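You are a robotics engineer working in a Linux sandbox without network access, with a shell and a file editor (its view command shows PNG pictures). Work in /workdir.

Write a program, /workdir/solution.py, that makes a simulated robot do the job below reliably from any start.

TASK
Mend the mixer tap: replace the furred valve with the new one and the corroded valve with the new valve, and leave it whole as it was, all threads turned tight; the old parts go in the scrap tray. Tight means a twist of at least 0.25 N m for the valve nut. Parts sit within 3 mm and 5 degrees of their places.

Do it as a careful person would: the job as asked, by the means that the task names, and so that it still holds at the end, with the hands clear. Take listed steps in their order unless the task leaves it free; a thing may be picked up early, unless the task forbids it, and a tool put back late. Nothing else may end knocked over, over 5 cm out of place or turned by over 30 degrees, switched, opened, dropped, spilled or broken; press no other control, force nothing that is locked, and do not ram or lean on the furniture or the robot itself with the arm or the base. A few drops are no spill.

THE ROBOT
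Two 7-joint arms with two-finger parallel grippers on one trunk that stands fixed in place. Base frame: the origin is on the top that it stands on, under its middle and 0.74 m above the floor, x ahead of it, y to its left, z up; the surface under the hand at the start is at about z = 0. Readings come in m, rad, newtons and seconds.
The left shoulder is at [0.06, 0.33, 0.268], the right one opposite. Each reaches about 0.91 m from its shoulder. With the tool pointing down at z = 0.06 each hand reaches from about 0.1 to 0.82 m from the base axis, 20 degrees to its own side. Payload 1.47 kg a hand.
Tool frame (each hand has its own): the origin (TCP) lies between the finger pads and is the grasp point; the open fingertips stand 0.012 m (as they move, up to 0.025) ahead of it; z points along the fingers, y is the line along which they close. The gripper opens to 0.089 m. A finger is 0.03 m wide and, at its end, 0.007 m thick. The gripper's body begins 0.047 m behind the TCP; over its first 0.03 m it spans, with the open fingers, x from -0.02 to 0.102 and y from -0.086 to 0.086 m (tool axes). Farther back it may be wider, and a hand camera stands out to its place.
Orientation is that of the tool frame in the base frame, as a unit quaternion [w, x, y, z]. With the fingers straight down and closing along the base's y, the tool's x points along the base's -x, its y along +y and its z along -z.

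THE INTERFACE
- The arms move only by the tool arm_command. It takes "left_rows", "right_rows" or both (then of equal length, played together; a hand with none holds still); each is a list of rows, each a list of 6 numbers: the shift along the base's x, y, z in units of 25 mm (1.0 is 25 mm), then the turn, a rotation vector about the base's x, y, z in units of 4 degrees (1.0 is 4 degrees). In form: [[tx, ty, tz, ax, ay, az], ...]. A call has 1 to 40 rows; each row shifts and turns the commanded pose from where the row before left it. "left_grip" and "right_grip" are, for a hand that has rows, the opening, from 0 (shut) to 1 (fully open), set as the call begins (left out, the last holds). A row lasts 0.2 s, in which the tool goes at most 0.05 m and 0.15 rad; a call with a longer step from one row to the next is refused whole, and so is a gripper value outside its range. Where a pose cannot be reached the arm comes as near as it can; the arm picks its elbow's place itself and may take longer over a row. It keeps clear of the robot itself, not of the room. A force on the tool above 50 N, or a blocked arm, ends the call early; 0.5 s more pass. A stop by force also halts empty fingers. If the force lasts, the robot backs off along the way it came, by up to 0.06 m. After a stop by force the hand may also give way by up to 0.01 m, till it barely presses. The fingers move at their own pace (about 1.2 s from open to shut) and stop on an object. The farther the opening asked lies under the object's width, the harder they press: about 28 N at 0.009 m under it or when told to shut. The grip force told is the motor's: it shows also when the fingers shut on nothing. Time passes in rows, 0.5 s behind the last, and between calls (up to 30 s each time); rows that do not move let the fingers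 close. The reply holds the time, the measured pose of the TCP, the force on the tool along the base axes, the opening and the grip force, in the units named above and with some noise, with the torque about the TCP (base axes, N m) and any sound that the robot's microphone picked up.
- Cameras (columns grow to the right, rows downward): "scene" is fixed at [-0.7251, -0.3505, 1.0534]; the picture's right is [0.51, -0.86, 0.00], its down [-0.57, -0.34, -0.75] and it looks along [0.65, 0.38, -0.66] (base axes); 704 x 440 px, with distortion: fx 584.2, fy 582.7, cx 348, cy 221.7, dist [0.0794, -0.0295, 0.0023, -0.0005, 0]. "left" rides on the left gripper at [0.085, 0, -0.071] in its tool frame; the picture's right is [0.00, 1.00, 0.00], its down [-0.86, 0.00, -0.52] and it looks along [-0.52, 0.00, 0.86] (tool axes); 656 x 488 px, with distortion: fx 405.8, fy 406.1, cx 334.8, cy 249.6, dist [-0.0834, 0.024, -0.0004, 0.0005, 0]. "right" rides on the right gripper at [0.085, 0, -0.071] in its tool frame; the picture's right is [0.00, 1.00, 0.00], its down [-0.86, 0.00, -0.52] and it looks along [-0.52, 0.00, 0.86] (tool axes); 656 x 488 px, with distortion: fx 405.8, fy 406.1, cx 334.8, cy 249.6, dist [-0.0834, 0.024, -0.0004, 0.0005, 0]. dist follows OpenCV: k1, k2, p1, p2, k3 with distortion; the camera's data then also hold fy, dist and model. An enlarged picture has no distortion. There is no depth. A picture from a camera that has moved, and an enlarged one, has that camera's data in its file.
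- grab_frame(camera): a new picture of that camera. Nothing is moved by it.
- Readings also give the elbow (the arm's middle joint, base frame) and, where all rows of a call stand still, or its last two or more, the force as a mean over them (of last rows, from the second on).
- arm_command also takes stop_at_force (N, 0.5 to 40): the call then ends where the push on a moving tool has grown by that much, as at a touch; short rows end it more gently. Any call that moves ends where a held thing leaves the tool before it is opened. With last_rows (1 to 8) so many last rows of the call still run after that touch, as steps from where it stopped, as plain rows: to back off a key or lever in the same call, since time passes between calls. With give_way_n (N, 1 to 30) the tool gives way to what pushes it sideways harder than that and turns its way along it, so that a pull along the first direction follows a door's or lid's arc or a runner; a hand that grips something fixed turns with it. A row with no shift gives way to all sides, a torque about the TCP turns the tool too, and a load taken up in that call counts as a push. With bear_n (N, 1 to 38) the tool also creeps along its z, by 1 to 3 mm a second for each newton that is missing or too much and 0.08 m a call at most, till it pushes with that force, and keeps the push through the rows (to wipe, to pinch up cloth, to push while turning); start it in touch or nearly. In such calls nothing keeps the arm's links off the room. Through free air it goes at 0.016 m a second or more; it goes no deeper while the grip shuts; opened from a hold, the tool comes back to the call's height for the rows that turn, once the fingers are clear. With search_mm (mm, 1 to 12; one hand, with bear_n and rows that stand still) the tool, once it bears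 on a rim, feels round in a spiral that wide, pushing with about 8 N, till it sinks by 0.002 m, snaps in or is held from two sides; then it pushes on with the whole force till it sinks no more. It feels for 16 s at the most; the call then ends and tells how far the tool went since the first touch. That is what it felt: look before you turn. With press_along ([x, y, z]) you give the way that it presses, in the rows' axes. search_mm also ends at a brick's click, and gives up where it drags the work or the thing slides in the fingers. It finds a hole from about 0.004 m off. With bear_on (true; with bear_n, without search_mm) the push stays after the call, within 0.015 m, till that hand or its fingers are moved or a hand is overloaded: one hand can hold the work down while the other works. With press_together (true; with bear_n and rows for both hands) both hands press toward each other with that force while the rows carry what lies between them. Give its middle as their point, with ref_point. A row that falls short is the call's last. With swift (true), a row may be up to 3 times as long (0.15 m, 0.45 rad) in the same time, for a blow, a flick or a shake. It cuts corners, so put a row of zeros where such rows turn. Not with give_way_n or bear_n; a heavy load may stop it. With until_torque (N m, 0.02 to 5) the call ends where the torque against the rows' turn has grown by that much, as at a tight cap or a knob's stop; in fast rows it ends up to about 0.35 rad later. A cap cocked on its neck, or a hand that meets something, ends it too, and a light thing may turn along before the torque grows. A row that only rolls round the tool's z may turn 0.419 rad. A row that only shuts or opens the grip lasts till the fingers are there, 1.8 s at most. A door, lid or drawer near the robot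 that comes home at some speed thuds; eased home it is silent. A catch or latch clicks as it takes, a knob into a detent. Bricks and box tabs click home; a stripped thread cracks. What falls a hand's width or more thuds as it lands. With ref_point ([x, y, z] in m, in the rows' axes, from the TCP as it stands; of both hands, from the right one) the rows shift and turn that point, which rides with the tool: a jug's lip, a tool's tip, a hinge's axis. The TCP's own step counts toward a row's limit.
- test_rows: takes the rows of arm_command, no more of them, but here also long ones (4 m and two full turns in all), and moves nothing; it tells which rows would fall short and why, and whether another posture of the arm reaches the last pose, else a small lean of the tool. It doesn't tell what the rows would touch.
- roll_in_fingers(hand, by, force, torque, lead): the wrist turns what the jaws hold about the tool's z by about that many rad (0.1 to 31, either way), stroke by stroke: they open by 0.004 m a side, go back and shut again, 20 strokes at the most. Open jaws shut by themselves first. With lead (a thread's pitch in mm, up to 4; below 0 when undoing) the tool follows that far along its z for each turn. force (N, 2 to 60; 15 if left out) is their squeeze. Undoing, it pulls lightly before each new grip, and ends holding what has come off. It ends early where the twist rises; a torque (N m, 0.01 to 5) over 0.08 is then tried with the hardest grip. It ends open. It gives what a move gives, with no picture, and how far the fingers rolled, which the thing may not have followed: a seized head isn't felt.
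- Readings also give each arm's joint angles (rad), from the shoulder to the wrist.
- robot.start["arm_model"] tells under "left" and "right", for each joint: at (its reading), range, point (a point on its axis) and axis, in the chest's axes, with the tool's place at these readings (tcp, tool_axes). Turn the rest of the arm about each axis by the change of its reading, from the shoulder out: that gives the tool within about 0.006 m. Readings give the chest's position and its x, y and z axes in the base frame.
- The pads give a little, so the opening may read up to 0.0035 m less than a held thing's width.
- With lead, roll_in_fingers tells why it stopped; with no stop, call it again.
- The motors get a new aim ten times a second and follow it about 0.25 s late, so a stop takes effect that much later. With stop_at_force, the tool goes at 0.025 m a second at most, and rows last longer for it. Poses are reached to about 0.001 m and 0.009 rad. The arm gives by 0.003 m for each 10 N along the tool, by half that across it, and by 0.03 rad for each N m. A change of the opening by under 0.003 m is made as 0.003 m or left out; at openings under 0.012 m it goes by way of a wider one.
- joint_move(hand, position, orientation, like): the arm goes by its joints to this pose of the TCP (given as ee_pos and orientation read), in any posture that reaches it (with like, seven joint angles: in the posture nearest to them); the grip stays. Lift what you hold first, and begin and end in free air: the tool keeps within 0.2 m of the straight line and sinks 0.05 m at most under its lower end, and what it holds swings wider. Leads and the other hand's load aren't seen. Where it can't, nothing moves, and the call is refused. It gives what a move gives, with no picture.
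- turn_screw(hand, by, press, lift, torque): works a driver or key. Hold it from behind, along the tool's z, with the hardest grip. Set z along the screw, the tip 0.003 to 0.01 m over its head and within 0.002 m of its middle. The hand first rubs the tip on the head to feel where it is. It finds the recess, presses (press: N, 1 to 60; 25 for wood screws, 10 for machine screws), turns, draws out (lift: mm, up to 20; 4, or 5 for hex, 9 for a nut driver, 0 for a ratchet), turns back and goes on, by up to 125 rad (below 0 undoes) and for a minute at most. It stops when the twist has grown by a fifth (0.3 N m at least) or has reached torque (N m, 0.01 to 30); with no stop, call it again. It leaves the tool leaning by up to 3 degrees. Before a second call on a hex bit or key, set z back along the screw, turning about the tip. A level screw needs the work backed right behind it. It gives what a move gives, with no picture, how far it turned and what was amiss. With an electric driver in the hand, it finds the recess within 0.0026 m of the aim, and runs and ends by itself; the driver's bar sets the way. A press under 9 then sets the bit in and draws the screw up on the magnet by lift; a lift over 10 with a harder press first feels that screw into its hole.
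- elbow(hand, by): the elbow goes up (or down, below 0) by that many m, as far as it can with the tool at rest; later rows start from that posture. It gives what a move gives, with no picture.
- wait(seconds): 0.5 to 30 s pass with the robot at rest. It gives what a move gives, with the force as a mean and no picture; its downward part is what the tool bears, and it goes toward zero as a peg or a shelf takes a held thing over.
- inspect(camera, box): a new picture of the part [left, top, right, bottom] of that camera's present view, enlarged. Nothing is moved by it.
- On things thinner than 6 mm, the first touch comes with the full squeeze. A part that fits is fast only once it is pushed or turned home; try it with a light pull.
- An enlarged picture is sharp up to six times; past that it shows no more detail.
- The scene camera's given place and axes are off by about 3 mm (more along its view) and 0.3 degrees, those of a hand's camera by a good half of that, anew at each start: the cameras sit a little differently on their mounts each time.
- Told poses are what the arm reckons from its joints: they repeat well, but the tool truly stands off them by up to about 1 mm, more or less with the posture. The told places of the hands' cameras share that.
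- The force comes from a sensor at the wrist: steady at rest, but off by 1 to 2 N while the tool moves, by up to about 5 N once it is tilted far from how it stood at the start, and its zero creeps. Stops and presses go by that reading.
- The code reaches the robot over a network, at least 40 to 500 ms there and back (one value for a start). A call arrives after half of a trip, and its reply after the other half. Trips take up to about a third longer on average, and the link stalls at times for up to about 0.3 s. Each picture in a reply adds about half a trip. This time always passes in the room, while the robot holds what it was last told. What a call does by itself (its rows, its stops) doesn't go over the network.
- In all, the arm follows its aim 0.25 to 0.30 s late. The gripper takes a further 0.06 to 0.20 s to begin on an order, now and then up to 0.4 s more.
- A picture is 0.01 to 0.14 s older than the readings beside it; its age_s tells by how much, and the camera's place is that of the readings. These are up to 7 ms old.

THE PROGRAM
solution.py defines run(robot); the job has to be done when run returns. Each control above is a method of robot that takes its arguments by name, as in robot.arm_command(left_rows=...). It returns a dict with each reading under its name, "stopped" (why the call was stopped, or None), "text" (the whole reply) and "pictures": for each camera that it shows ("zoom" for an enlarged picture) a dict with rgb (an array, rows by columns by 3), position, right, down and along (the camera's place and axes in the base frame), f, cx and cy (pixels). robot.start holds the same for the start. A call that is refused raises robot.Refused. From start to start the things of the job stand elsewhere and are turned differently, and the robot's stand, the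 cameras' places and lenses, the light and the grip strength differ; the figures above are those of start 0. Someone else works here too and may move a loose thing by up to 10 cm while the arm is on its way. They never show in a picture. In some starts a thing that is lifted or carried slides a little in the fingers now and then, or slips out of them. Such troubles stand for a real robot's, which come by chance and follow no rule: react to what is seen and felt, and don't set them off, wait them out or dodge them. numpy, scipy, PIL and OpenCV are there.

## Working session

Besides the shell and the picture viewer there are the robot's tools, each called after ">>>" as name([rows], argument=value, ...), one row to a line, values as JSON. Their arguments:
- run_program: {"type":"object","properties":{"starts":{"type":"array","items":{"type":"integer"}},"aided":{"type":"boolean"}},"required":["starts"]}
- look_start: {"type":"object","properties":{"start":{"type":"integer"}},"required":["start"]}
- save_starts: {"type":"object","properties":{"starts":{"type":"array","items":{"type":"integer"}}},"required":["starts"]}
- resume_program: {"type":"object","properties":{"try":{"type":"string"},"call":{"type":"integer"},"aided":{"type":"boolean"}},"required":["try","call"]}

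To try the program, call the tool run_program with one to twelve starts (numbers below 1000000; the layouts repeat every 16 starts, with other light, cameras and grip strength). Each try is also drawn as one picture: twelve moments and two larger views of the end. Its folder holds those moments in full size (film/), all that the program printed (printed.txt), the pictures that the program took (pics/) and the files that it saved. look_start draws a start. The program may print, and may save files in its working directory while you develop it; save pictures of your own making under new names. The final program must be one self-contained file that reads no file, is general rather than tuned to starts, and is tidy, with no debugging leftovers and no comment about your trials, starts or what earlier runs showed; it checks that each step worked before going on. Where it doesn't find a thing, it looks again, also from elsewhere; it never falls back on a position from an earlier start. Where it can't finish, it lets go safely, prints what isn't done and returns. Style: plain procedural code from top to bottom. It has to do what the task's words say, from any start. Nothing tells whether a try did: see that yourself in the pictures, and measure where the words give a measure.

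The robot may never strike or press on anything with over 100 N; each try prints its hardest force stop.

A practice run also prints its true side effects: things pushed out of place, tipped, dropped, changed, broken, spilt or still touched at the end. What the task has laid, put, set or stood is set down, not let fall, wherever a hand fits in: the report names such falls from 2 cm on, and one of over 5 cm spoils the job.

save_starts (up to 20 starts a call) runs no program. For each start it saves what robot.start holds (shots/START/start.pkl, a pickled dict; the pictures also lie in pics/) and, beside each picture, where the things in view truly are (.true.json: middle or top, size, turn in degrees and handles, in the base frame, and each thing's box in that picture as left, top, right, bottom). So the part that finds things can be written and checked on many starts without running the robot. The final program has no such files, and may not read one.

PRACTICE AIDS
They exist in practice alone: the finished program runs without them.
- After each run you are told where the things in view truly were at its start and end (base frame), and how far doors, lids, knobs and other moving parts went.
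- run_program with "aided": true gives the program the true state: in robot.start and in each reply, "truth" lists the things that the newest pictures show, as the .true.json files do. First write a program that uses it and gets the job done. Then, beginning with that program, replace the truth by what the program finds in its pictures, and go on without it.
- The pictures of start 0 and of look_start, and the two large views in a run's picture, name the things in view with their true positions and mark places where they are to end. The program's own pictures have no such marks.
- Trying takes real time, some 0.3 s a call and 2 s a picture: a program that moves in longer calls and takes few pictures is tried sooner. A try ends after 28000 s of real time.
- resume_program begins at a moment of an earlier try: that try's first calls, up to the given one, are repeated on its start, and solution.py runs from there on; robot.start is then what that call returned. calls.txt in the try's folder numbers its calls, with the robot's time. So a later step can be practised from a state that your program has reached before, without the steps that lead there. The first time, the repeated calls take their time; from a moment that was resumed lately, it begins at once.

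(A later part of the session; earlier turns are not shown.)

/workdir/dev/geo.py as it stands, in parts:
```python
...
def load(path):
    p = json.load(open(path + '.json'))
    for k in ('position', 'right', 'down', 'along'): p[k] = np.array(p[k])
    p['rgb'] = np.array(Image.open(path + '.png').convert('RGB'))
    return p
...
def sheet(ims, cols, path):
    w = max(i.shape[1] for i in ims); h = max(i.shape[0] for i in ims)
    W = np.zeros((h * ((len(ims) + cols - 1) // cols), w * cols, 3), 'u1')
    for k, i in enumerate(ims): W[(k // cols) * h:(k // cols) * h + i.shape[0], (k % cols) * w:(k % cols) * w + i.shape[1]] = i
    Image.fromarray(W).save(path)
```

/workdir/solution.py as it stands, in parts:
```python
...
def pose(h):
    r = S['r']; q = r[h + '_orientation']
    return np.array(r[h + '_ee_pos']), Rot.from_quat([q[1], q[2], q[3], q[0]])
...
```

View /workdir/dev/m.png

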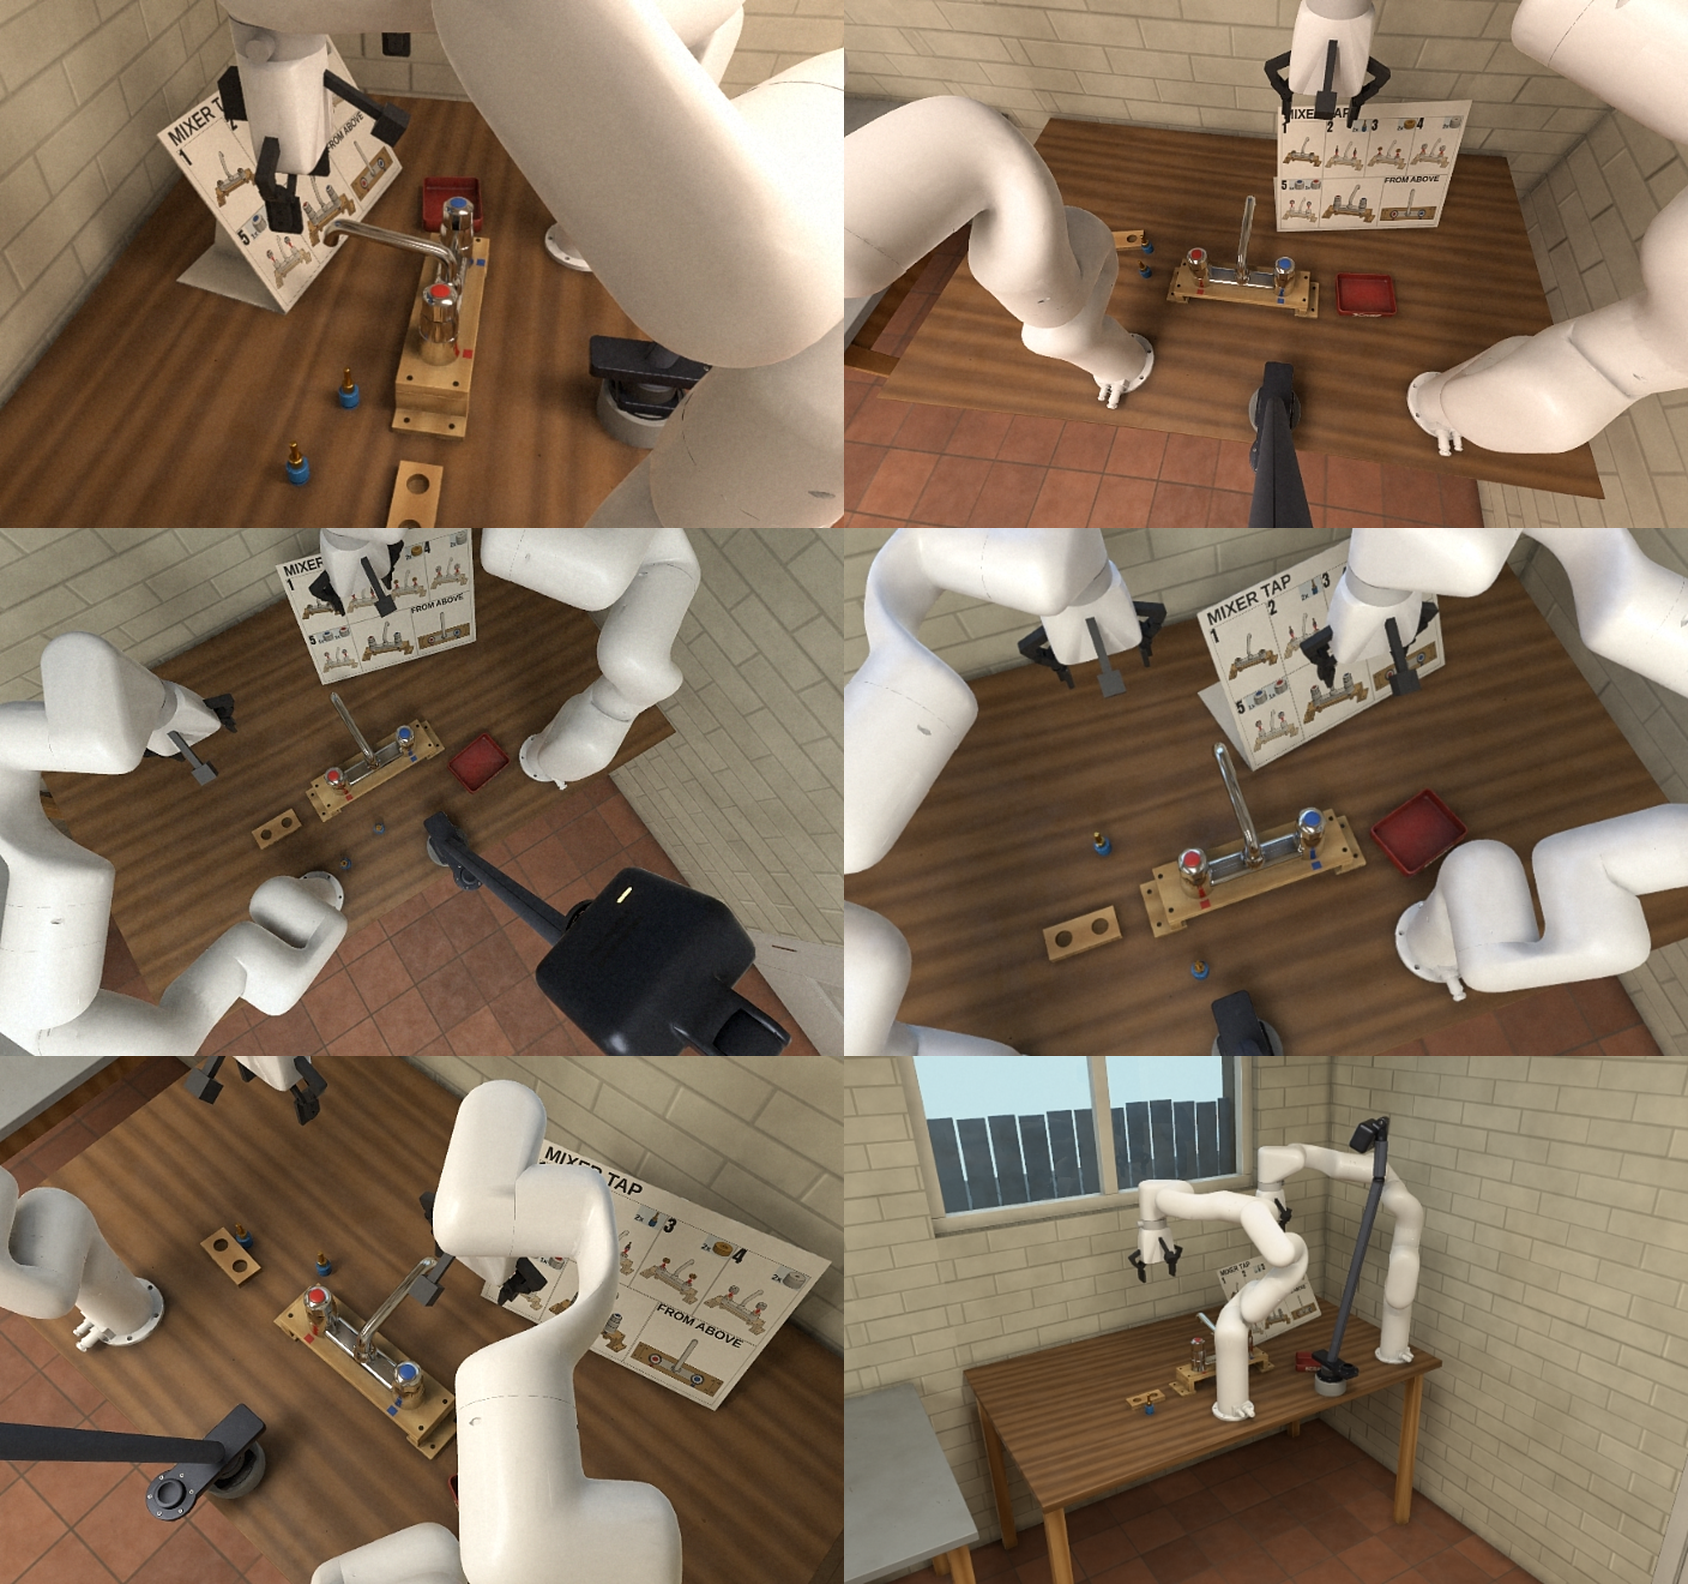

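```bash
mkdir -p /workdir/src; cd /workdir/src; cat > 10_head.py <<'E'
"""Replace both valves of a mixer tap with a two-armed robot.

Each column is stripped (head, shroud, nut, old valve), given a new valve and built up again.
A tool pose is [x, y, z, yaw, pitch]: yaw is the bearing of the camera's side of the hand, and
pitch leans the fingers from straight down toward that side. The tap's own axes are u, from the
hot column to the cold one, and w, along the spout.
"""
import cv2
import numpy as np
from scipy import ndimage
from scipy.spatial.transform import Rotation

UP = np.array([0.0, 0.0, 1.0])
STILL = [0.0] * 6

# The robot.
HANDS = ('left', 'right')
OTHER = {'left': 'right', 'right': 'left'}
SHOULDER = {'left': np.array([0.06, 0.33, 0.268]), 'right': np.array([0.06, -0.33, 0.268])}
UPPER_ARM, FOREARM, FOREARM_SKEW = 0.2977, 0.3512, 0.2225
WRIST_OFFSET, WRIST_TO_TCP = 0.076, 0.2468
FULL_OPENING = 0.089
MAX_TWIST = np.radians(165)
CAMERA = np.array([0.085, 0.0, -0.071])
CAMERA_LEAN = np.radians(31)
HOVER = 0.07

# The tap.
COLUMN_PITCH = 0.18
CAP_HEIGHT = 0.166
SPOUT = np.array([[0.0, 0.09], [0.0, 0.14], [0.02, 0.152], [0.145, 0.177], [0.168, 0.15]])
BENCH_U, BENCH_W = (-0.68, 0.68), (-0.3, 0.5)
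WALL_U, WALL_W = 0.78, 0.54

# What the program knows: the robot, its last readings, the tap's axes, the parts and the room.
WORLD = {}


class Trouble(Exception):
    """A step cannot be finished."""
E
cat > 20_motion.py <<'E'


# ---------------------------------------------------------------- geometry

def unit(v):
    return v / np.maximum(np.linalg.norm(v, axis=-1, keepdims=True), 1e-9)


def wrap(angle):
    return (angle + np.pi) % (2 * np.pi) - np.pi


def bearing(v):
    return np.arctan2(v[..., 1], v[..., 0])


def heading(angle):
    return np.stack([np.cos(angle), np.sin(angle), np.zeros_like(angle)], -1)


def tool_axes(poses):
    """Rotation matrices whose columns are the tool's x, y and z."""
    side, pitch = heading(poses[..., 3]), poses[..., 4:5]
    x = np.cos(pitch) * side + np.sin(pitch) * UP
    z = np.sin(pitch) * side - np.cos(pitch) * UP
    return np.stack([x, np.cross(z, x), z], -1)


def tap_point(u, w, z=0.0):
    """Tap coordinates to the base frame."""
    along = heading(WORLD['tap_yaw'])
    u, w, z = (np.asarray(v, float)[..., None] for v in (u, w, z))
    return WORLD['tap_origin'] + u * along + w * np.cross(UP, along) + z * UP


def tap_coordinates(points):
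    along = heading(WORLD['tap_yaw'])[:2]
    d = points[..., :2] - WORLD['tap_origin'][:2]
    return d @ along, d @ [-along[1], along[0]]


# ---------------------------------------------------------------- reach and clearance

def posture(hand, poses):
    """Elbow, wrist and forearm direction with the elbow upright, and whether the joints allow it."""
    axes = tool_axes(poses)
    along = axes[..., 2]
    flange = poses[:, :3] - WRIST_TO_TCP * along - SHOULDER[hand]
    pivot = unit(np.cross(UP, flange))
    for _ in range(8):
        out = unit(np.cross(pivot, along))
        wrist = flange - WRIST_OFFSET * out
        radial = heading(bearing(wrist))
        side = np.cross(UP, radial)
        span = np.linalg.norm(wrist, axis=1)
        rise = np.arctan2(wrist[:, 2], np.hypot(wrist[:, 0], wrist[:, 1]))
        rise += np.arccos(np.clip((UPPER_ARM ** 2 + span ** 2 - FOREARM ** 2) / (2 * UPPER_ARM * span), -1, 1))
        elbow = UPPER_ARM * (np.cos(rise)[:, None] * radial + np.sin(rise)[:, None] * UP)
        slope = np.arctan2((wrist - elbow)[:, 2], ((wrist - elbow) * radial).sum(1)) - FOREARM_SKEW
        fore = np.cos(slope)[:, None] * radial + np.sin(slope)[:, None] * UP
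        bend = np.cross(fore, along) + 1e-3 * side
        pivot = unit(pivot + unit(bend * np.sign((bend * side).sum(1, keepdims=True))))
    allowed = ((span > 0.148) & (span < 0.644) & ((wrist * flange)[:, :2].sum(1) > 0.004)
               & ((out * axes[..., 0]).sum(1) > np.cos(MAX_TWIST + 0.06)) & ((pivot * side).sum(1) > 0.2))
    return elbow + SHOULDER[hand], wrist + SHOULDER[hand], fore, allowed


def hand_balls(opening):
    """Balls (x, y, z, radius) in tool axes that cover the gripper and its camera; fingers first."""
    tip, y = np.interp(opening, [0.04, 0.07, FULL_OPENING], [0.025, 0.019, 0.012]), opening / 2
    half = np.array([(-0.01, y + 0.003, tip - 0.005, 0.005), (0.01, y + 0.003, tip - 0.005, 0.005),
                     (-0.008, y + 0.005, tip - 0.018, 0.007), (0.008, y + 0.005, tip - 0.018, 0.007),
                     (0, y + 0.008, tip - 0.037, 0.015), (0, y + 0.022, tip - 0.062, 0.019),
                     (0, 0.028, -0.09, 0.033), (0.091, 0.008, -0.081, 0.026)])
    body = [(0.06, 0, -0.125, 0.022), (0, 0, -0.135, 0.048), (0, 0, -0.19, 0.046), (0, 0, -0.245, 0.05)]
    return np.vstack([np.stack([half, half * [1, -1, 1, 1]], 1).reshape(-1, 4), body])


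def robot_balls(hand, poses, opening, load=()):
    """Centres and radii of the balls that cover a load, the hand and the arm at each pose."""
    local = np.vstack([np.reshape(load, (-1, 4)), hand_balls(opening)])
    elbow, wrist, fore, allowed = posture(hand, poses)
    side = 0.04 * np.cross(UP, heading(bearing(wrist - SHOULDER[hand])))
    upper = elbow - SHOULDER[hand]
    arm = [wrist, wrist - 0.09 * fore, wrist - 0.18 * fore, wrist - 0.27 * fore, elbow + side, elbow - side,
           elbow - 0.3 * upper, elbow - 0.6 * upper, elbow - upper + side, elbow - upper - side]
    centres = poses[:, None, :3] + local[:, :3] @ tool_axes(poses).transpose(0, 2, 1)
    return np.concatenate([centres, np.stack(arm, 1)], 1), np.r_[local[:, 3], [0.055] * len(arm)], allowed


def ball_gap(points, centres, radii):
    square = (points ** 2).sum(-1)[..., None] - 2 * points @ centres.T + (centres ** 2).sum(1)
    return (np.sqrt(np.maximum(square, 0)) - radii).min(-1)


def prism_gap(points, prisms):
    """Distance to standing prisms (x, y, yaw, half length, half width, corner radius, height)."""
    x, y, yaw, length, width, radius, height = np.array(prisms, float).T
    dx, dy = points[..., 0, None] - x, points[..., 1, None] - y
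    a = np.maximum(np.abs(dx * np.cos(yaw) + dy * np.sin(yaw)) - length, 0)
    b = np.maximum(np.abs(dy * np.cos(yaw) - dx * np.sin(yaw)) - width, 0)
    aside, above = np.hypot(a, b) - radius, points[..., 2, None] - height
    return (np.hypot(np.maximum(aside, 0), np.maximum(above, 0)) + np.minimum(np.maximum(aside, above), 0)).min(-1)


def fixed_prisms():
    """The trunk's foot, the arms' feet and the tap's board and body."""
    prisms = [(0, 0, 0, 0, 0, 0.05, 0.06), (-0.02, 0, 0, 0.1, 0.035, 0, 0.1)]
    for x, y, _ in SHOULDER.values():
        prisms += [(x, y, 0, 0, 0, 0.05, 0.27), (x, y, 0, 0, 0, 0.064, 0.015), (x - 0.07, y, 0, 0.03, 0.025, 0, 0.05)]
    if 'tap_origin' in WORLD:
        tap = (*WORLD['tap_origin'][:2], WORLD['tap_yaw'])
        prisms += [(*tap, 0.15, 0.045, 0, 0.066), (*tap, 0.18, 0.045, 0, 0.015), (*tap, 0.09, 0, 0.022, 0.092)]
    return prisms


def room_gap(points, spare=None):
    """Distance to all that stands on the bench, but for what stands at the point `spare`."""
    prisms = fixed_prisms() + [p for p in loose_prisms() if spare is None or np.hypot(*(p[:2] - spare[:2])) > 0.012]
    pole = np.linspace([0, 0, 0.09], [-0.155, 0, 0.7], 20)
    gap = np.minimum(prism_gap(points, prisms), ball_gap(points, np.vstack([pole, [-0.1, 0, 0.8]]),
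                                                         np.r_[[0.025] * 20, 0.11]))
    if 'tap_origin' in WORLD:
        spout = np.concatenate([np.linspace(a, b, 8) for a, b in zip(SPOUT, SPOUT[1:])])
        u, w = tap_coordinates(points)
        gap = np.minimum(gap, ball_gap(points, tap_point(0, spout[:, 0], spout[:, 1]), 0.013))
        gap = np.minimum(gap, np.minimum(WALL_U - u, WALL_W - w))
    if 'clutter' in WORLD:
        cells = np.moveaxis((points - MAP_CORNER) / MAP_CELL, -1, 0)
        gap = np.minimum(gap, ndimage.map_coordinates(WORLD['clutter'], cells, order=1, mode='nearest'))
    return gap


def clearance(hand, poses, opening, load=(), spare=None, other=None):
    """The least gap of the robot at each pose; -1 out of reach. `other` is the other hand's pose."""
    poses = np.reshape(poses, (-1, 5))
    centres, radii, allowed = robot_balls(hand, poses, opening, load)
    gap = room_gap(centres, spare) - radii
    gap[:, -3:] = np.maximum(gap[:, -3:], 0.1)
    gap = np.minimum(gap, np.where(radii > 0.014, centres[..., 2] - radii + 0.012, 1))
    others, their_radii, _ = robot_balls(OTHER[hand], (here(OTHER[hand]) if other is None else other)[None], 0.07)
    gap = np.minimum(gap, ball_gap(centres, others[0], their_radii) - radii)
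    return np.where(allowed, gap.min(1), -1.0)


# ---------------------------------------------------------------- moving

def call(name, **arguments):
    reply = getattr(WORLD['robot'], name)(**arguments)
    WORLD['now'].update({key: value for key, value in reply.items() if key.startswith(HANDS)})
    return reply


def reading(hand, name):
    return np.array(WORLD['now'][hand + '_' + name])


def orientation(hand):
    return Rotation.from_quat(np.roll(reading(hand, 'orientation'), -1))


def here(hand):
    x, y, z = orientation(hand).as_matrix().T
    side = np.cross(y, -UP)
    return np.r_[reading(hand, 'ee_pos'), bearing(side), np.arctan2(z @ side, -z[2])]


def row(shift, turn=(0, 0, 0)):
    return (np.asarray(shift) / 0.025).tolist() + (np.degrees(turn) / 4).tolist()


def rows_through(hand, poses):
    """The rows that lead from the measured pose through these poses."""
    places = np.vstack([reading(hand, 'ee_pos'), poses[:, :3]])
    turns = Rotation.concatenate([orientation(hand), Rotation.from_matrix(tool_axes(poses))])
    return [row(s, t) for s, t in zip(np.diff(places, axis=0), (turns[1:] * turns[:-1].inv()).as_rotvec())]


def play(hand, rows, opening=None, **options):
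    """Run rows, 40 a call, until they are through or one call is stopped."""
    if opening is not None:
        options[hand + '_grip'] = min(1.0, opening / FULL_OPENING)
    for first in range(0, len(rows), 40):
        reply = call('arm_command', **{hand + '_rows': rows[first:first + 40]}, **options)
        if reply['stopped']:
            break
    return reply


def straight(hand, goal, step=0.035, **options):
    start = here(hand)
    change = np.r_[goal[:3] - start[:3], wrap(goal[3] - start[3]), goal[4] - start[4]]
    count = int(max(np.linalg.norm(change[:3]) / step, np.linalg.norm(change[3:]) / 0.12)) + 1
    return play(hand, rows_through(hand, start + np.linspace(0, change, count + 1)[1:]), **options)


def to_polar(hand, pose):
    d = pose[:3] - SHOULDER[hand]
    return np.array([bearing(d), np.hypot(d[0], d[1]), pose[2], wrap(pose[3] - bearing(d)), pose[4]])


def from_polar(hand, polar):
    places = SHOULDER[hand] * [1, 1, 0] + polar[:, 1:2] * heading(polar[:, 0]) + polar[:, 2:3] * UP
    return np.column_stack([places, polar[:, 0] + polar[:, 3], polar[:, 4]])


def polar_path(hand, corners):
    """Poses, one a row, along a chain of corners (bearing, radius, height, twist, pitch) about the arm's foot."""
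    chain = [corners[0][None]]
    for a, b in zip(corners, corners[1:]):
        d = np.abs(b - a)
        count = max(np.linalg.norm([d[0] * max(a[1], b[1]), d[1], d[2]]) / 0.035,
                    np.hypot((b - a)[0] + (b - a)[3], d[4]) / 0.125, d[3] / 0.2)
        if count > 0.01:
            chain.append(np.linspace(a, b, int(count) + 2)[1:])
    return from_polar(hand, np.vstack(chain))


def routes(hand, goal, opening, load):
    """Ways to the goal that keep clear (up, round the arm's foot, down), the best first."""
    a, b = to_polar(hand, here(hand)), to_polar(hand, goal)
    found = []
    for height in np.unique(np.maximum([0, 0.16, 0.22, 0.28, 0.34, 0.42], max(a[2], b[2]))):
        for near, far in ((0, 1), (0.3, 0.62), (0.42, 0.5), (0.27, 0.33)):
            corners = np.array([a, a, a, b, b, b])
            corners[1:5, 2] = height
            corners[2:4, 1] = np.clip(corners[2:4, 1], near, far)
            for i in (1, 4):
                while corners[i, 1] > far and not posture(hand, from_polar(hand, corners[i:i + 1]))[3][0]:
                    corners[i, 1] -= 0.01
            path = polar_path(hand, corners)
            gaps = clearance(hand, path, opening, load)
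            gaps[:3][gaps[:3] == -1] = 0.01
            if gaps.min() >= min(0.005, gaps[0] - 0.003, gaps[-1] - 0.003) and gaps.min() > -1:
                found.append((len(path) + 400 * np.maximum(0.035 - gaps, 0).sum(), len(found), path))
    return [path for _, _, path in sorted(found)]
E
cat > /workdir/dev/t1.py <<'E'
def loose_prisms():
    return [np.array([*tap_point(u, 0)[:2], 0, 0, 0, 0.024, 0.167]) for u in (-0.09, 0.09)]
import json, pickle, time
def run(robot):
    WORLD.update(robot=robot, now=dict(robot.start))
    t = {x['name']: x for x in robot.start['truth']}
    h, c = np.array(t['hot tap head']['centre']), np.array(t['cold tap head']['centre'])
    WORLD['tap_origin'] = (h + c) / 2 * [1, 1, 0]; WORLD['tap_yaw'] = bearing(c - h)
    def J(hand, tag): 
        e, w, f, ok = posture(hand, here(hand)[None])
        print(tag, hand, here(hand).round(4), reading(hand, 'joint angles'), reading(hand, 'elbow'), e.round(3), ok, time.process_time())
    for hand in HANDS:
        J(hand, 'start')
        r = call('elbow', hand=hand, by=0.1); print(r['text'][-300:]); J(hand, 'elbow')
    def go(hand, goal, tag):
        rs = routes(hand, np.array(goal, float), 0.06, ())
        print(tag, 'routes', [len(r) for r in rs][:5], clearance(hand, np.array(goal), 0.06).round(3))
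        if not rs: return
        path = rs[0][1:]
        r = call('test_rows', **{hand + '_rows': rows_through(hand, path[np.unique(np.linspace(0, len(path) - 1, 40).round().astype(int))])})
        print({k: v for k, v in r.items()})
        r = play(hand, rows_through(hand, path), opening=0.06); print(r['stopped'], r['t'], [l for l in r['text'].split('\n') if not l.startswith(('left_', 'right_', 'chest'))]); J(hand, tag)
    go('left', [0.1, 0.75, 0.35, 1.5, 0], 'rest')
    for i, yaw in enumerate([-90, -45, 0, 45, 90, 135, 180, 215]):
        go('right', [*h[:2], 0.236, np.radians(yaw), 0], 'hover%d' % yaw)
        robot.grab_frame(camera='right')
    go('right', [0.093, 0.231, 0.136, np.radians(-30), 0], 'valve')
    robot.grab_frame(camera='right')
    r = call('test_rows', right_rows=[row([0, 0, -0.08])]); print(r)
    r = call('test_rows', right_rows=[row([0, 0.02, 0])] * 5); print(r)
    r = call('test_rows', right_rows=[row([0.1, 0, 0.0])] * 6); print(r)
E
cd /workdir; cat src/10_head.py src/20_motion.py dev/t1.py > solution.py; python3 -c "import solution"
```

```text
(no output)
```

>>> run_program(starts=[9], aided=true)

```text
start 9: the program ran to its end; ended at 31 s after 22 calls; force stops 0; side effects: none; picture: runs/017_start9/film.png
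truly, at the start (base frame, m): new valve middle [0.093, 0.231, 0.033], turned -122.0 degrees; tap shroud middle [0.255, 0.14, 0.117], turned -90.0 degrees; new valve middle [0.123, 0.119, 0.033], turned 74.0 degrees; tap shroud middle [0.255, -0.04, 0.117], turned -90.0 degrees; hot tap head middle [0.255, 0.14, 0.15], turned -90.0 degrees; cold tap head middle [0.255, -0.04, 0.15], turned -90.0 degrees; tap scrap top [0.132, -0.177, 0.004], turned -81.0 degrees; mixer tap leaflet middle [0.563, -0.177, 0.133], turned -105.0 degrees; valve block middle [0.255, 0.33, 0.008], turned -90.0 degrees
truly, at the end (base frame, m): new valve middle [0.093, 0.231, 0.033], turned -122.0 degrees; tap shroud middle [0.255, 0.14, 0.117], turned -90.0 degrees; new valve middle [0.123, 0.119, 0.033], turned 74.0 degrees; tap shroud middle [0.255, -0.04, 0.117], turned -90.0 degrees; hot tap head middle [0.255, 0.14, 0.15], turned -90.0 degrees; cold tap head middle [0.255, -0.04, 0.15], turned -90.0 degrees; tap scrap top [0.132, -0.177, 0.004], turned -81.0 degrees; valve block middle [0.255, 0.33, 0.008], turned -90.0 degrees; scrap tray middle [0.132, -0.177, 0.014], turned -81.0 degrees
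, 0.119, 0.033], 'size': [0.024, 0.024, 0.066], 'yaw': 74.0, 'tilt': 0, 'foot_top_z': [0.0, 0.066]}, {'name': 'tap shroud', 'centre': [0.255, -0.04, 0.117], 'size': [0.047, 0.047, 0.03], 'yaw': -90.0, 'tilt': 0, 'foot_top_z': [0.102, 0.133]}, {'name': 'hot tap head', 'centre': [0.255, 0.14, 0.15], 'size': [0.042, 0.042, 0.033], 'yaw': -90.0, 'tilt': 0, 'foot_top_z': [0.134, 0.166]}, {'name': 'cold tap head', 'centre': [0.255, -0.04, 0.15], 'size': [0.042, 0.042, 0.033], 'yaw': -90.0, 'tilt': 0, 'foot_top_z': [0.134, 0.166]}, {'name': 'tap scrap', 'top': [0.132, -0.177, 0.004], 'size': [0.124, 0.094], 'yaw': -81.0}, {'name': 'valve block', 'centre': [0.255, 0.33, 0.008], 'size': [0.11, 0.05, 0.016], 'yaw': -90.0, 'tilt': 0, 'foot_top_z': [0.0, 0.016]}, {'name': 'scrap tray', 'centre': [0.132, -0.177, 0.014], 'size': [0.13, 0.1, 0.028], 'yaw': -81.0, 'tilt': 0, 'foot_top_z': [0.0, 0.028]}], 'pictures': {}}
{'stopped': None, 'text': 'right hand would fall short: row 4, 5, 6 (row 4: the arm is stretched; short by 0.09 m and 0.0 rad; no clear posture reaches the last pose from here)', 'right hand would fall short': 'row 4, 5, 6 (row 4: the arm is stretched; short by 0.09 m and 0.0 rad; no clear posture reaches the last pose from here)', 'truth': [{'name': 'new valve', 'centre': [0.093, 0.231, 0.033], 'size': [0.024, 0.024, 0.066], 'yaw': -122.0, 'tilt': 0, 'foot_top_z': [0.0, 0.066]}, {'name': 'tap shroud', 'centre': [0.255, 0.14, 0.117], 'size': [0.047, 0.047, 0.03], 'yaw': -90.0, 'tilt': 0, 'foot_top_z': [0.102, 0.133]}, {'name': 'new valve', 'centre': [0.123, 0.119, 0.033], 'size': [0.024, 0.024, 0.066], 'yaw': 74.0, 'tilt': 0, 'foot_top_z': [0.0, 0.066]}, {'name': 'tap shroud', 'centre': [0.255, -0.04, 0.117], 'size': [0.047, 0.047, 0.03], 'yaw': -90.0, 'tilt': 0, 'foot_top_z':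 [0.102, 0.133]}, {'name': 'hot tap head', 'centre': [0.255, 0.14, 0.15], 'size': [0.042, 0.042, 0.033], 'yaw': -90.0, 'tilt': 0, 'foot_top_z': [0.134, 0.166]}, {'name': 'cold tap head', 'centre': [0.255, -0.04, 0.15], 'size': [0.042, 0.042, 0.033], 'yaw': -90.0, 'tilt': 0, 'foot_top_z': [0.134, 0.166]}, {'name': 'tap scrap', 'top': [0.132, -0.177, 0.004], 'size': [0.124, 0.094], 'yaw': -81.0}, {'name': 'valve block', 'centre': [0.255, 0.33, 0.008], 'size': [0.11, 0.05, 0.016], 'yaw': -90.0, 'tilt': 0, 'foot_top_z': [0.0, 0.016]}, {'name': 'scrap tray', 'centre': [0.132, -0.177, 0.014], 'size': [0.13, 0.1, 0.028], 'yaw': -81.0, 'tilt': 0, 'foot_top_z': [0.0, 0.028]}], 'pictures': {}}
```

```bash
cd /workdir; sed "s/, 'truth'.*//" runs/017_start9/printed.txt | cut -c1-420
```

```text
start left [0.3682 0.2813 0.3695 3.1416 0.    ] [ 1.126 -0.742 -0.606  2.115 -0.4    1.665 -2.527] [0.0161 0.493  0.513 ] [[0.1   0.324 0.563]] [ True] 0.304022047
0.2]
right_wrist_torque: [-0.02, 0.01, 0.0]
right_opening: 0.0888
right_grasp_force: 0.0
right_joint angles: [0.487, -0.026, 0.073, 1.649, 0.002, 1.518, -2.583]
right_elbow: [0.0981, -0.3059, 0.562]
chest position: [0.0002, 0.0, 0.2679]
chest axes: [[1.0, 0.0, 0.0], [0.0, 1.0, 0.0], [0.0, 0.0, 1.0]]
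elbow left [0.3682 0.2813 0.3691 3.1416 0.    ] [ 0.618 -0.586 -0.314  2.135 -0.175  1.573 -2.787] [-0.029   0.4129  0.5401] [[0.1   0.324 0.563]] [ True] 0.306795086
start right [ 4.5530e-01 -8.1700e-02  3.7520e-01 -3.1396e+00 -2.0000e-03] [ 4.870e-01 -2.600e-02  7.300e-02  1.649e+00  2.000e-03  1.518e+00
 -2.583e+00] [ 0.0981 -0.3059  0.562 ] [[ 0.262 -0.203  0.446]] [False] 0.308180555
right_grasp_force: 0.1
right_joint angles: [0.487, -0.028, 0.073, 1.649, 0.002, 1.517, -2.583]
right_elbow: [0.0968, -0.3061, 0.5619]
right hand out of reach, approached as far as the arm can: row 1
chest position: [0.0002, 0.0, 0.2679]
chest axes: [[1.0, 0.0, 0.0], [0.0, 1.0, 0.0], [0.0, 0.0, 1.0]]
elbow right [ 4.5530e-01 -8.1700e-02  3.7520e-01 -3.1396e+00 -2.0000e-03] [ 4.870e-01 -2.800e-02  7.300e-02  1.649e+00  2.000e-03  1.517e+00
 -2.583e+00] [ 0.0968 -0.3061  0.5619] [[ 0.262 -0.203  0.446]] [False] 0.310546724
rest routes [] [-1.]
hover-90 routes [] [-0.01]
hover-45 routes [] [-0.01]
hover0 routes [] [-0.01]
hover45 routes [] [-0.01]
hover90 routes [28, 28] [-0.01]
{'stopped': None, 'text': 'every row is in reach', 'every row is in reach': ''
None 11.7 ['t: 11.7', "right joints allow a turn about the tool's z of: [3.316, -3.316]"]
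hover90 right [ 0.2549  0.1405  0.2361  1.568  -0.    ] [ 0.276  0.215  0.977  1.861 -0.192  1.166 -0.25 ] [ 0.136  -0.2629  0.5481] [[ 0.15  -0.112  0.45 ]] [ True] 0.646511817
hover135 routes [20, 26, 24, 26, 8] [-0.01]
{'stopped': None, 'text': 'every row is in reach', 'every row is in reach': ''
None 17.3 ['t: 17.3', "right joints allow a turn about the tool's z of: [4.189, -2.443]"]
hover135 right [0.2559 0.1393 0.2355 2.362  0.0052] [ 0.454  0.166  0.768  1.873 -0.12   1.148 -1.098] [ 0.1211 -0.26    0.5511] [[ 0.151 -0.114  0.452]] [ True] 0.736961833
hover180 routes [21, 26, 24, 26, 9] [-0.01]
{'stopped': None, 'text': 'every row is in reach', 'every row is in reach': ''
None 23.3 ['t: 23.3', "right joints allow a turn about the tool's z of: [4.887, -1.222]"]
hover180 right [0.254  0.1396 0.236  3.1356 0.    ] [ 0.637  0.143  0.574  1.871 -0.084  1.15  -1.895] [ 0.1119 -0.256   0.552 ] [[ 0.149 -0.113  0.452]] [ True] 0.825750979
hover215 routes [18, 24, 22, 6, 6] [-0.01]
{'stopped': None, 'text': 'every row is in reach', 'every row is in reach': ''
None 28.4 ['t: 28.4', "right joints allow a turn about the tool's z of: [5.585, -0.524]"]
hover215 right [ 0.2552  0.1407  0.2367 -2.5278 -0.0038] [ 0.756  0.138  0.449  1.864 -0.07   1.152 -2.525] [ 0.108 -0.253  0.552] [[ 0.15  -0.113  0.451]] [ True] 0.912135067
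valve routes [] [-1.]
{'stopped': None, 'text': 'every row is in reach', 'every row is in reach': ''
{'stopped': None, 'text': 'right hand would fall short: row 5 (row 5: the arm would meet the other arm; short by 0.011 m and 0.0 rad; no clear posture reaches the last pose from here; it does with the tool turned by [0.209, 0.157, 0.0] rad about the base axes)', 'right hand would fall short': 'row 5 (row 5: the arm would meet the other arm; short by 0.011 m and 0.0 rad; no clear posture reaches the last pose from her
{'stopped': None, 'text': 'right hand would fall short: row 4, 5, 6 (row 4: the arm is stretched; short by 0.09 m and 0.0 rad; no clear posture reaches the last pose from here)', 'right hand would fall short': 'row 4, 5, 6 (row 4: the arm is stretched; short by 0.09 m and 0.0 rad; no clear posture reaches the last pose from here)'
```

```bash
cd /workdir; sed -i 's/out = unit(np.cross(pivot, along))/out = unit(np.cross(along, pivot))/' src/20_motion.py
python3 - <<'E'
s=open('/workdir/dev/t1.py').read()
s=s.replace("print({k: v for k, v in r.items()})","print(r['text'])").replace("print(r)","print(r['text'])").replace("print(r['text'][-300:]); ","")
s=s.replace("def run(robot):","def run(robot):\n    np.set_printoptions(suppress=True, linewidth=200)")
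s+="""    print('end')
"""
open('/workdir/dev/t1.py','w').write(s)
E
cat src/10_head.py src/20_motion.py dev/t1.py > solution.py
```

```text
(no output)
```

>>> run_program(starts=[9], aided=true)

```text
start 9: the program ran to its end; ended at 47 s after 33 calls; force stops 0; side effects: none; picture: runs/018_start9/film.png
truly, at the start (base frame, m): new valve middle [0.093, 0.231, 0.033], turned -122.0 degrees; tap shroud middle [0.255, 0.14, 0.117], turned -90.0 degrees; new valve middle [0.123, 0.119, 0.033], turned 74.0 degrees; tap shroud middle [0.255, -0.04, 0.117], turned -90.0 degrees; hot tap head middle [0.255, 0.14, 0.15], turned -90.0 degrees; cold tap head middle [0.255, -0.04, 0.15], turned -90.0 degrees; tap scrap top [0.132, -0.177, 0.004], turned -81.0 degrees; mixer tap leaflet middle [0.563, -0.177, 0.133], turned -105.0 degrees; valve block middle [0.255, 0.33, 0.008], turned -90.0 degrees
truly, at the end (base frame, m): new valve middle [0.093, 0.231, 0.033], turned -122.0 degrees; tap shroud middle [0.255, 0.14, 0.117], turned -90.0 degrees; new valve middle [0.123, 0.119, 0.033], turned 74.0 degrees; tap shroud middle [0.255, -0.04, 0.117], turned -90.0 degrees; hot tap head middle [0.255, 0.14, 0.15], turned -90.0 degrees; cold tap head middle [0.255, -0.04, 0.15], turned -90.0 degrees; tap scrap top [0.132, -0.177, 0.004], turned -81.0 degrees; valve block middle [0.255, 0.33, 0.008], turned -90.0 degrees; scrap tray middle [0.132, -0.177, 0.014], turned -81.0 degrees

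every row is in reach
None 25.7 ['t: 25.7', "right joints allow a turn about the tool's z of: [1.047, -5.061]"]
hover-45 right [ 0.2555  0.1403  0.2353 -0.7859  0.    ] [ 0.833  0.136  0.365  1.866 -0.052  1.15   2.   ] [ 0.106  -0.252   0.5521] [[ 0.094 -0.248  0.552]] [ True] 0.469367984
hover0 routes [9, 9, 11, 12, 12] [0.049]
every row is in reach
None 29.1 ['t: 29.1', "right joints allow a turn about the tool's z of: [1.745, -4.363]"]
hover0 right [0.2541 0.1407 0.2362 0.     0.002 ] [ 0.785  0.136  0.417  1.866 -0.063  1.15   1.225] [ 0.107  -0.2531  0.552 ] [[ 0.094 -0.248  0.552]] [ True] 0.546179953
hover45 routes [8, 8, 10, 12, 12] [0.049]
every row is in reach
None 32.3 ['t: 32.3', "right joints allow a turn about the tool's z of: [2.618, -3.491]"]
hover45 right [ 0.2552  0.1399  0.2361  0.7885 -0.0029] [ 0.733  0.14   0.469  1.866 -0.065  1.152  0.436] [ 0.1089 -0.2542  0.5518] [[ 0.094 -0.248  0.552]] [ True] 0.620997935
hover90 routes [8, 8, 10, 12, 12] [0.049]
every row is in reach
None 35.5 ['t: 35.5', "right joints allow a turn about the tool's z of: [3.316, -2.793]"]
hover90 right [ 0.2553  0.1399  0.2361  1.5651 -0.    ] [ 0.682  0.145  0.524  1.864 -0.077  1.154 -0.332] [ 0.111  -0.2551  0.551 ] [[ 0.094 -0.248  0.552]] [ True] 0.696009416
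hover135 routes [8, 8, 10, 12, 12] [0.049]
every row is in reach
None 38.7 ['t: 38.7', "right joints allow a turn about the tool's z of: [4.189, -1.92]"]
hover135 right [ 0.2548  0.1399  0.2358  2.3602 -0.0029] [ 0.63   0.147  0.583  1.869 -0.094  1.15  -1.114] [ 0.112  -0.256   0.5517] [[ 0.094 -0.248  0.552]] [ True] 0.778884175
hover180 routes [8, 8, 10, 12, 12] [0.049]
every row is in reach
None 41.9 ['t: 41.9', "right joints allow a turn about the tool's z of: [4.887, -1.222]"]
hover180 right [0.2551 0.1396 0.2362 3.1356 0.    ] [ 0.572  0.15   0.642  1.871 -0.096  1.15  -1.888] [ 0.1148 -0.2569  0.551 ] [[ 0.094 -0.249  0.552]] [ True] 0.860560333
hover215 routes [6, 6, 8, 10, 10] [0.049]
every row is in reach
None 44.6 ['t: 44.6', "right joints allow a turn about the tool's z of: [5.585, -0.524]"]
hover215 right [ 0.2553  0.14    0.2363 -2.5278  0.005 ] [ 0.62   0.154  0.593  1.859 -0.093  1.161 -2.51 ] [ 0.1152 -0.2551  0.5509] [[ 0.094 -0.247  0.552]] [ True] 0.935260574
valve routes [] [-0.007]
every row is in reach
every row is in reach
right hand would fall short: row 4, 5, 6 (row 4: the arm is stretched; short by 0.093 m and 0.0 rad; no clear posture reaches the last pose from here)
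end
```

```bash
cd /workdir; cat runs/018_start9/printed.txt | cut -c1-220 | head -30
```

```text
start left [0.3682 0.2813 0.3695 3.1416 0.    ] [ 1.126 -0.742 -0.606  2.115 -0.4    1.665 -2.527] [0.0161 0.493  0.513 ] [[-0.047  0.347  0.545]] [False] 0.295686518
elbow left [0.3682 0.2812 0.3691 3.1416 0.    ] [ 0.618 -0.586 -0.314  2.135 -0.175  1.573 -2.787] [-0.029   0.4129  0.5401] [[-0.047  0.347  0.545]] [False] 0.298475358
start right [ 0.4553 -0.0817  0.3752 -3.1396 -0.002 ] [ 0.487 -0.026  0.073  1.649  0.002  1.518 -2.583] [ 0.0981 -0.3059  0.562 ] [[ 0.097 -0.306  0.562]] [ True] 0.299908987
elbow right [ 0.4552 -0.0817  0.3752 -3.1396 -0.002 ] [ 0.487 -0.028  0.073  1.649  0.002  1.517 -2.583] [ 0.0968 -0.3061  0.5619] [[ 0.097 -0.306  0.562]] [ True] 0.302464436
rest routes [40, 40, 43, 44, 44] [0.1]
every row is in reach
None 11.7 ['t: 11.7', "left joints allow a turn about the tool's z of: [4.014, -2.967]"]
rest left [ 0.0993  0.7495  0.3501  1.5015 -0.0028] [-0.66  -0.26  -0.705  1.89  -0.169  1.456  0.175] [0.0098 0.3341 0.5609] [[0.06  0.326 0.566]] [ True] 0.344947709
hover-90 routes [43, 43, 44, 47, 47] [0.049]
every row is in reach
None 22.4 ['t: 22.4', "right joints allow a turn about the tool's z of: [0.175, -5.934]"]
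hover-90 right [ 0.255   0.1402  0.2367 -1.5708  0.    ] [ 0.878  0.131  0.316  1.864 -0.044  1.152  2.78 ] [ 0.1039 -0.252   0.5521] [[ 0.094 -0.248  0.552]] [ True] 0.390587902
hover-45 routes [9, 9, 11, 12, 12] [0.049]
every row is in reach
None 25.7 ['t: 25.7', "right joints allow a turn about the tool's z of: [1.047, -5.061]"]
hover-45 right [ 0.2555  0.1403  0.2353 -0.7859  0.    ] [ 0.833  0.136  0.365  1.866 -0.052  1.15   2.   ] [ 0.106  -0.252   0.5521] [[ 0.094 -0.248  0.552]] [ True] 0.469367984
hover0 routes [9, 9, 11, 12, 12] [0.049]
every row is in reach
None 29.1 ['t: 29.1', "right joints allow a turn about the tool's z of: [1.745, -4.363]"]
hover0 right [0.2541 0.1407 0.2362 0.     0.002 ] [ 0.785  0.136  0.417  1.866 -0.063  1.15   1.225] [ 0.107  -0.2531  0.552 ] [[ 0.094 -0.248  0.552]] [ True] 0.546179953
hover45 routes [8, 8, 10, 12, 12] [0.049]
every row is in reach
None 32.3 ['t: 32.3', "right joints allow a turn about the tool's z of: [2.618, -3.491]"]
hover45 right [ 0.2552  0.1399  0.2361  0.7885 -0.0029] [ 0.733  0.14   0.469  1.866 -0.065  1.152  0.436] [ 0.1089 -0.2542  0.5518] [[ 0.094 -0.248  0.552]] [ True] 0.620997935
hover90 routes [8, 8, 10, 12, 12] [0.049]
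every row is in reach
None 35.5 ['t: 35.5', "right joints allow a turn about the tool's z of: [3.316, -2.793]"]
hover90 right [ 0.2553  0.1399  0.2361  1.5651 -0.    ] [ 0.682  0.145  0.524  1.864 -0.077  1.154 -0.332] [ 0.111  -0.2551  0.551 ] [[ 0.094 -0.248  0.552]] [ True] 0.696009416
hover135 routes [8, 8, 10, 12, 12] [0.049]
every row is in reach
```

```bash
cd /workdir; cat > dev/vis0.py <<'E'
import sys; sys.path.insert(0, '/workdir/dev')
exec(open('/workdir/src/10_head.py').read()); exec(open('/workdir/src/20_motion.py').read())
from geo import load, sheet, things, start
SHAPES = {
 'head': [(0.0215, 0, 0.026), (0.0115, 0.0325, 0.0325)],
 'shroud': [(0.0235, 0, 0.018), (0.0215, 0.0305, 0.0305), (0.0048, 0.0305, 0.0305)],
 'nut': [(0.019, 0, 0.0155), (0.0085, 0.0155, 0.0155)],
 'valve': [(0.012, 0, 0.026), (0.008, 0.026, 0.042), (0.004, 0.042, 0.066)],
 'cap': [(0.0115, 0, 0)],
}
def project(picture, points):
    d = points - picture['position']
    depth = np.maximum(d @ picture['along'], 1e-3)
    x, y = d @ picture['right'] / depth, d @ picture['down'] / depth
    k1, k2, p1, p2, k3 = picture.get('dist', [0] * 5)
    r = np.minimum(x * x + y * y, 2)
    gain = 1 + r * (k1 + r * (k2 + r * k3))
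    x, y = x * gain + 2 * p1 * x * y + p2 * (r + 2 * x * x), y * gain + p1 * (r + 2 * y * y) + 2 * p2 * x * y
    return np.stack([picture['cx'] + picture['f'] * x, picture['cy'] + picture.get('fy', picture['f']) * y], -1)
def sample(image, pixels):
    return cv2.remap(image, np.clip(pixels, -9, 9999).astype(np.float32), None, cv2.INTER_LINEAR)
def edge_field(picture, blur):
    smooth = cv2.GaussianBlur(picture['rgb'].astype(np.float32), (0, 0), blur)
    gx, gy = cv2.Sobel(smooth, -1, 1, 0) / 8, cv2.Sobel(smooth, -1, 0, 1) / 8
    field = np.dstack([(gx * gx).sum(2), (gx * gy).sum(2), (gy * gy).sum(2)])
    return field / (cv2.GaussianBlur(field[..., 0] + field[..., 2], (0, 0), 3 * blur) + (3 / blur) ** 2)[..., None]
def outline(shape, feet, axes, eye):
    sight = eye - feet
    height = (sight * axes).sum(1, keepdims=True)
    front = unit(sight - height * axes + 1e-7)
    distance = (sight * front).sum(1, keepdims=True)
    spots = []
    for radius, low, high in shape:
        count = int(max(12, radius * 2500))
        for z in {low, high}:
            spots += [(radius, a, z, 0) for a in np.arange(count) * 2 * np.pi / count]
        spots += [(radius, a, z, 1) for a in (-np.pi / 2, np.pi / 2) for z in np.arange(low + 0.002, high, 0.003)]
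    radius, angle, z, upright = np.array(spots).T
    angle = angle - upright * np.sign(angle) * np.arcsin(np.minimum(radius / distance, 1))
    x, y = radius * np.cos(angle), radius * np.sin(angle)
    dx, dy, dz = distance - x, -y, height - z + 1e-9
    nearest = -(x * dx + y * dy) / (dx * dx + dy * dy)
    seen = np.ones(x.shape, bool)
    for r, low, high in shape:
        if high > low:
            a, b = (low + 2e-4 - z) / dz, (high - 2e-4 - z) / dz
            first, last = np.maximum(np.minimum(a, b), 0), np.maximum(a, b)
            t = np.clip(nearest, first, last)
            seen &= (last <= first) | (np.hypot(x + t * dx, y + t * dy) > r - 2e-4)
    frame = np.stack([front, np.cross(axes, front), axes], 1)
    points = feet[:, None] + np.stack([x, y, z + 0 * x], -1) @ frame
    tangents = np.stack([-y / radius * (1 - upright), x / radius * (1 - upright), upright + 0 * x], -1) @ frame
    return points, tangents, seen
def match(picture, field, shape, feet, axes):
    points, tangents, seen = outline(shape, feet, axes, picture['position'])
    pixels = project(picture, points)
    tx, ty = np.moveaxis(unit(project(picture, points + 1e-4 * tangents) - pixels), -1, 0)
    xx, xy, yy = np.moveaxis(sample(field, pixels), -1, 0)
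    across = np.sqrt(np.maximum(ty * ty * xx - 2 * tx * ty * xy + tx * tx * yy, 0))
    lengthwise = np.sqrt(np.maximum(tx * tx * xx + 2 * tx * ty * xy + ty * ty * yy, 0))
    return ((across - lengthwise) * seen).sum(1) / seen.sum(1)
def grid(reach, step):
    s = np.arange(-reach, reach + step / 2, step)
    return np.stack(np.meshgrid(s, s, [0]), -1).reshape(-1, 3)
def fit(picture, shape, foot, axis=UP, reach=0.02):
    pixel = np.linalg.norm(foot - picture['position']) / picture['f']
    for blur, step in ((2, 2.5), (1, 0.6), (1, 0.1)):
        feet = foot + grid(reach, step * pixel)
        s = match(picture, edge_field(picture, blur), shape, feet, np.tile(axis, (len(feet), 1)))
        foot, reach = feet[s.argmax()], step * pixel
    return foot, s.max()
def draw(p, shape, foot, axis=UP, half=None, scale=3):
    pts, t, seen = outline(shape, foot[None], np.array(axis)[None], p['position'])
    px = project(p, pts)[0][seen[0]]
    im = cv2.resize(p['rgb'], None, fx=scale, fy=scale, interpolation=cv2.INTER_CUBIC)
    q = (px + 0.5) * scale - 0.5
    for a in q: cv2.circle(im, tuple((a * 16).round().astype(int).tolist()), 20, (0, 255, 0), -1, cv2.LINE_AA, 4)
    if half:
        c = ((q.min(0) + q.max(0)) / 2).astype(int); im = cv2.getRectSubPix(im, (2 * half, 2 * half), (float(c[0]), float(c[1])))
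    return im
E
cat > dev/a1.py <<'E'
exec(open('/workdir/dev/vis0.py').read())
import glob, time
fs = sorted(f[:-4] for f in glob.glob('/workdir/runs/018_start9/pics/*right.png'))[1:9]
ims=[]
for name, z in (('cap', 0.166), ('head', 0.1335)):
    M=[];Y=[]
    for f in fs:
        p = load(f); t=time.time()
        foot, s = fit(p, SHAPES[name], np.array([0.255, 0.14, z]))
        yaw = bearing(-p['along']); M.append(foot[0]+1j*foot[1]); Y.append(yaw)
        print(f[-9:], (foot*1000).round(2), round(s,2), round(np.degrees(yaw)), round(time.time()-t,2))
        if name=='head': ims.append(draw(p, SHAPES[name], foot, half=240))
    A=np.c_[np.ones(8), np.exp(1j*np.array(Y))]; x=np.linalg.lstsq(A,np.array(M),rcond=None)[0]
    print((x*1000).round(2), ((M-A@x)*1000).round(2))
sheet(ims,4,'/workdir/dev/m.png')
E
python3 dev/a1.py; ls runs/018_start9/pics | head -30
```

```text
010_right [254.42 138.12 166.  ] 0.96 -90 0.09
013_right [255.91 136.78 166.  ] 0.78 -45 0.07
017_right [256.73 138.61 166.  ] 0.96 0 0.07
021_right [256.57 140.93 166.  ] 1.07 45 0.07
024_right [256.12 141.73 166.  ] 1.12 90 0.07
028_right [254.03 141.45 166.  ] 1.2 135 0.07
031_right [252.94 140.49 166.  ] 1.2 -180 0.07
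035_right [252.95 139.33 166.  ] 1.16 -145 0.07
[254.97+139.64j   1.99  -0.83j] [ 0.28+0.47j  0.12-0.86j -0.23-0.19j -0.4 +0.48j  0.3 +0.11j -0.11-0.18j
 -0.04+0.02j  0.09+0.14j]
010_right [254.34 137.72 133.5 ] 0.56 -90 0.11
013_right [255.97 137.98 133.5 ] 0.63 -45 0.11
017_right [256.86 140.38 133.5 ] 0.58 0 0.09
021_right [256.92 140.87 133.5 ] 0.53 45 0.09
024_right [254.97 141.01 133.5 ] 0.58 90 0.1
028_right [253.85 141.36 133.5 ] 0.61 135 0.09
031_right [253.21 140.39 133.5 ] 0.65 -180 0.09
035_right [253.08 139.5  133.5 ] 0.62 -145 0.1
[254.92+139.87j   1.83  -0.37j] [-0.2 -0.31j  0.02-0.33j  0.1 +0.89j  0.44-0.03j -0.33-0.69j -0.02-0.06j
  0.12+0.16j -0.12+0.37j]
000_left.json
000_left.png
000_right.json
000_right.png
000_scene.json
000_scene.png
010_right.json
010_right.png
013_right.json
013_right.png
017_right.json
017_right.png
021_right.json
021_right.png
024_right.json
024_right.png
028_right.json
028_right.png
031_right.json
031_right.png
035_right.json
035_right.png
036_right.json
036_right.png
```

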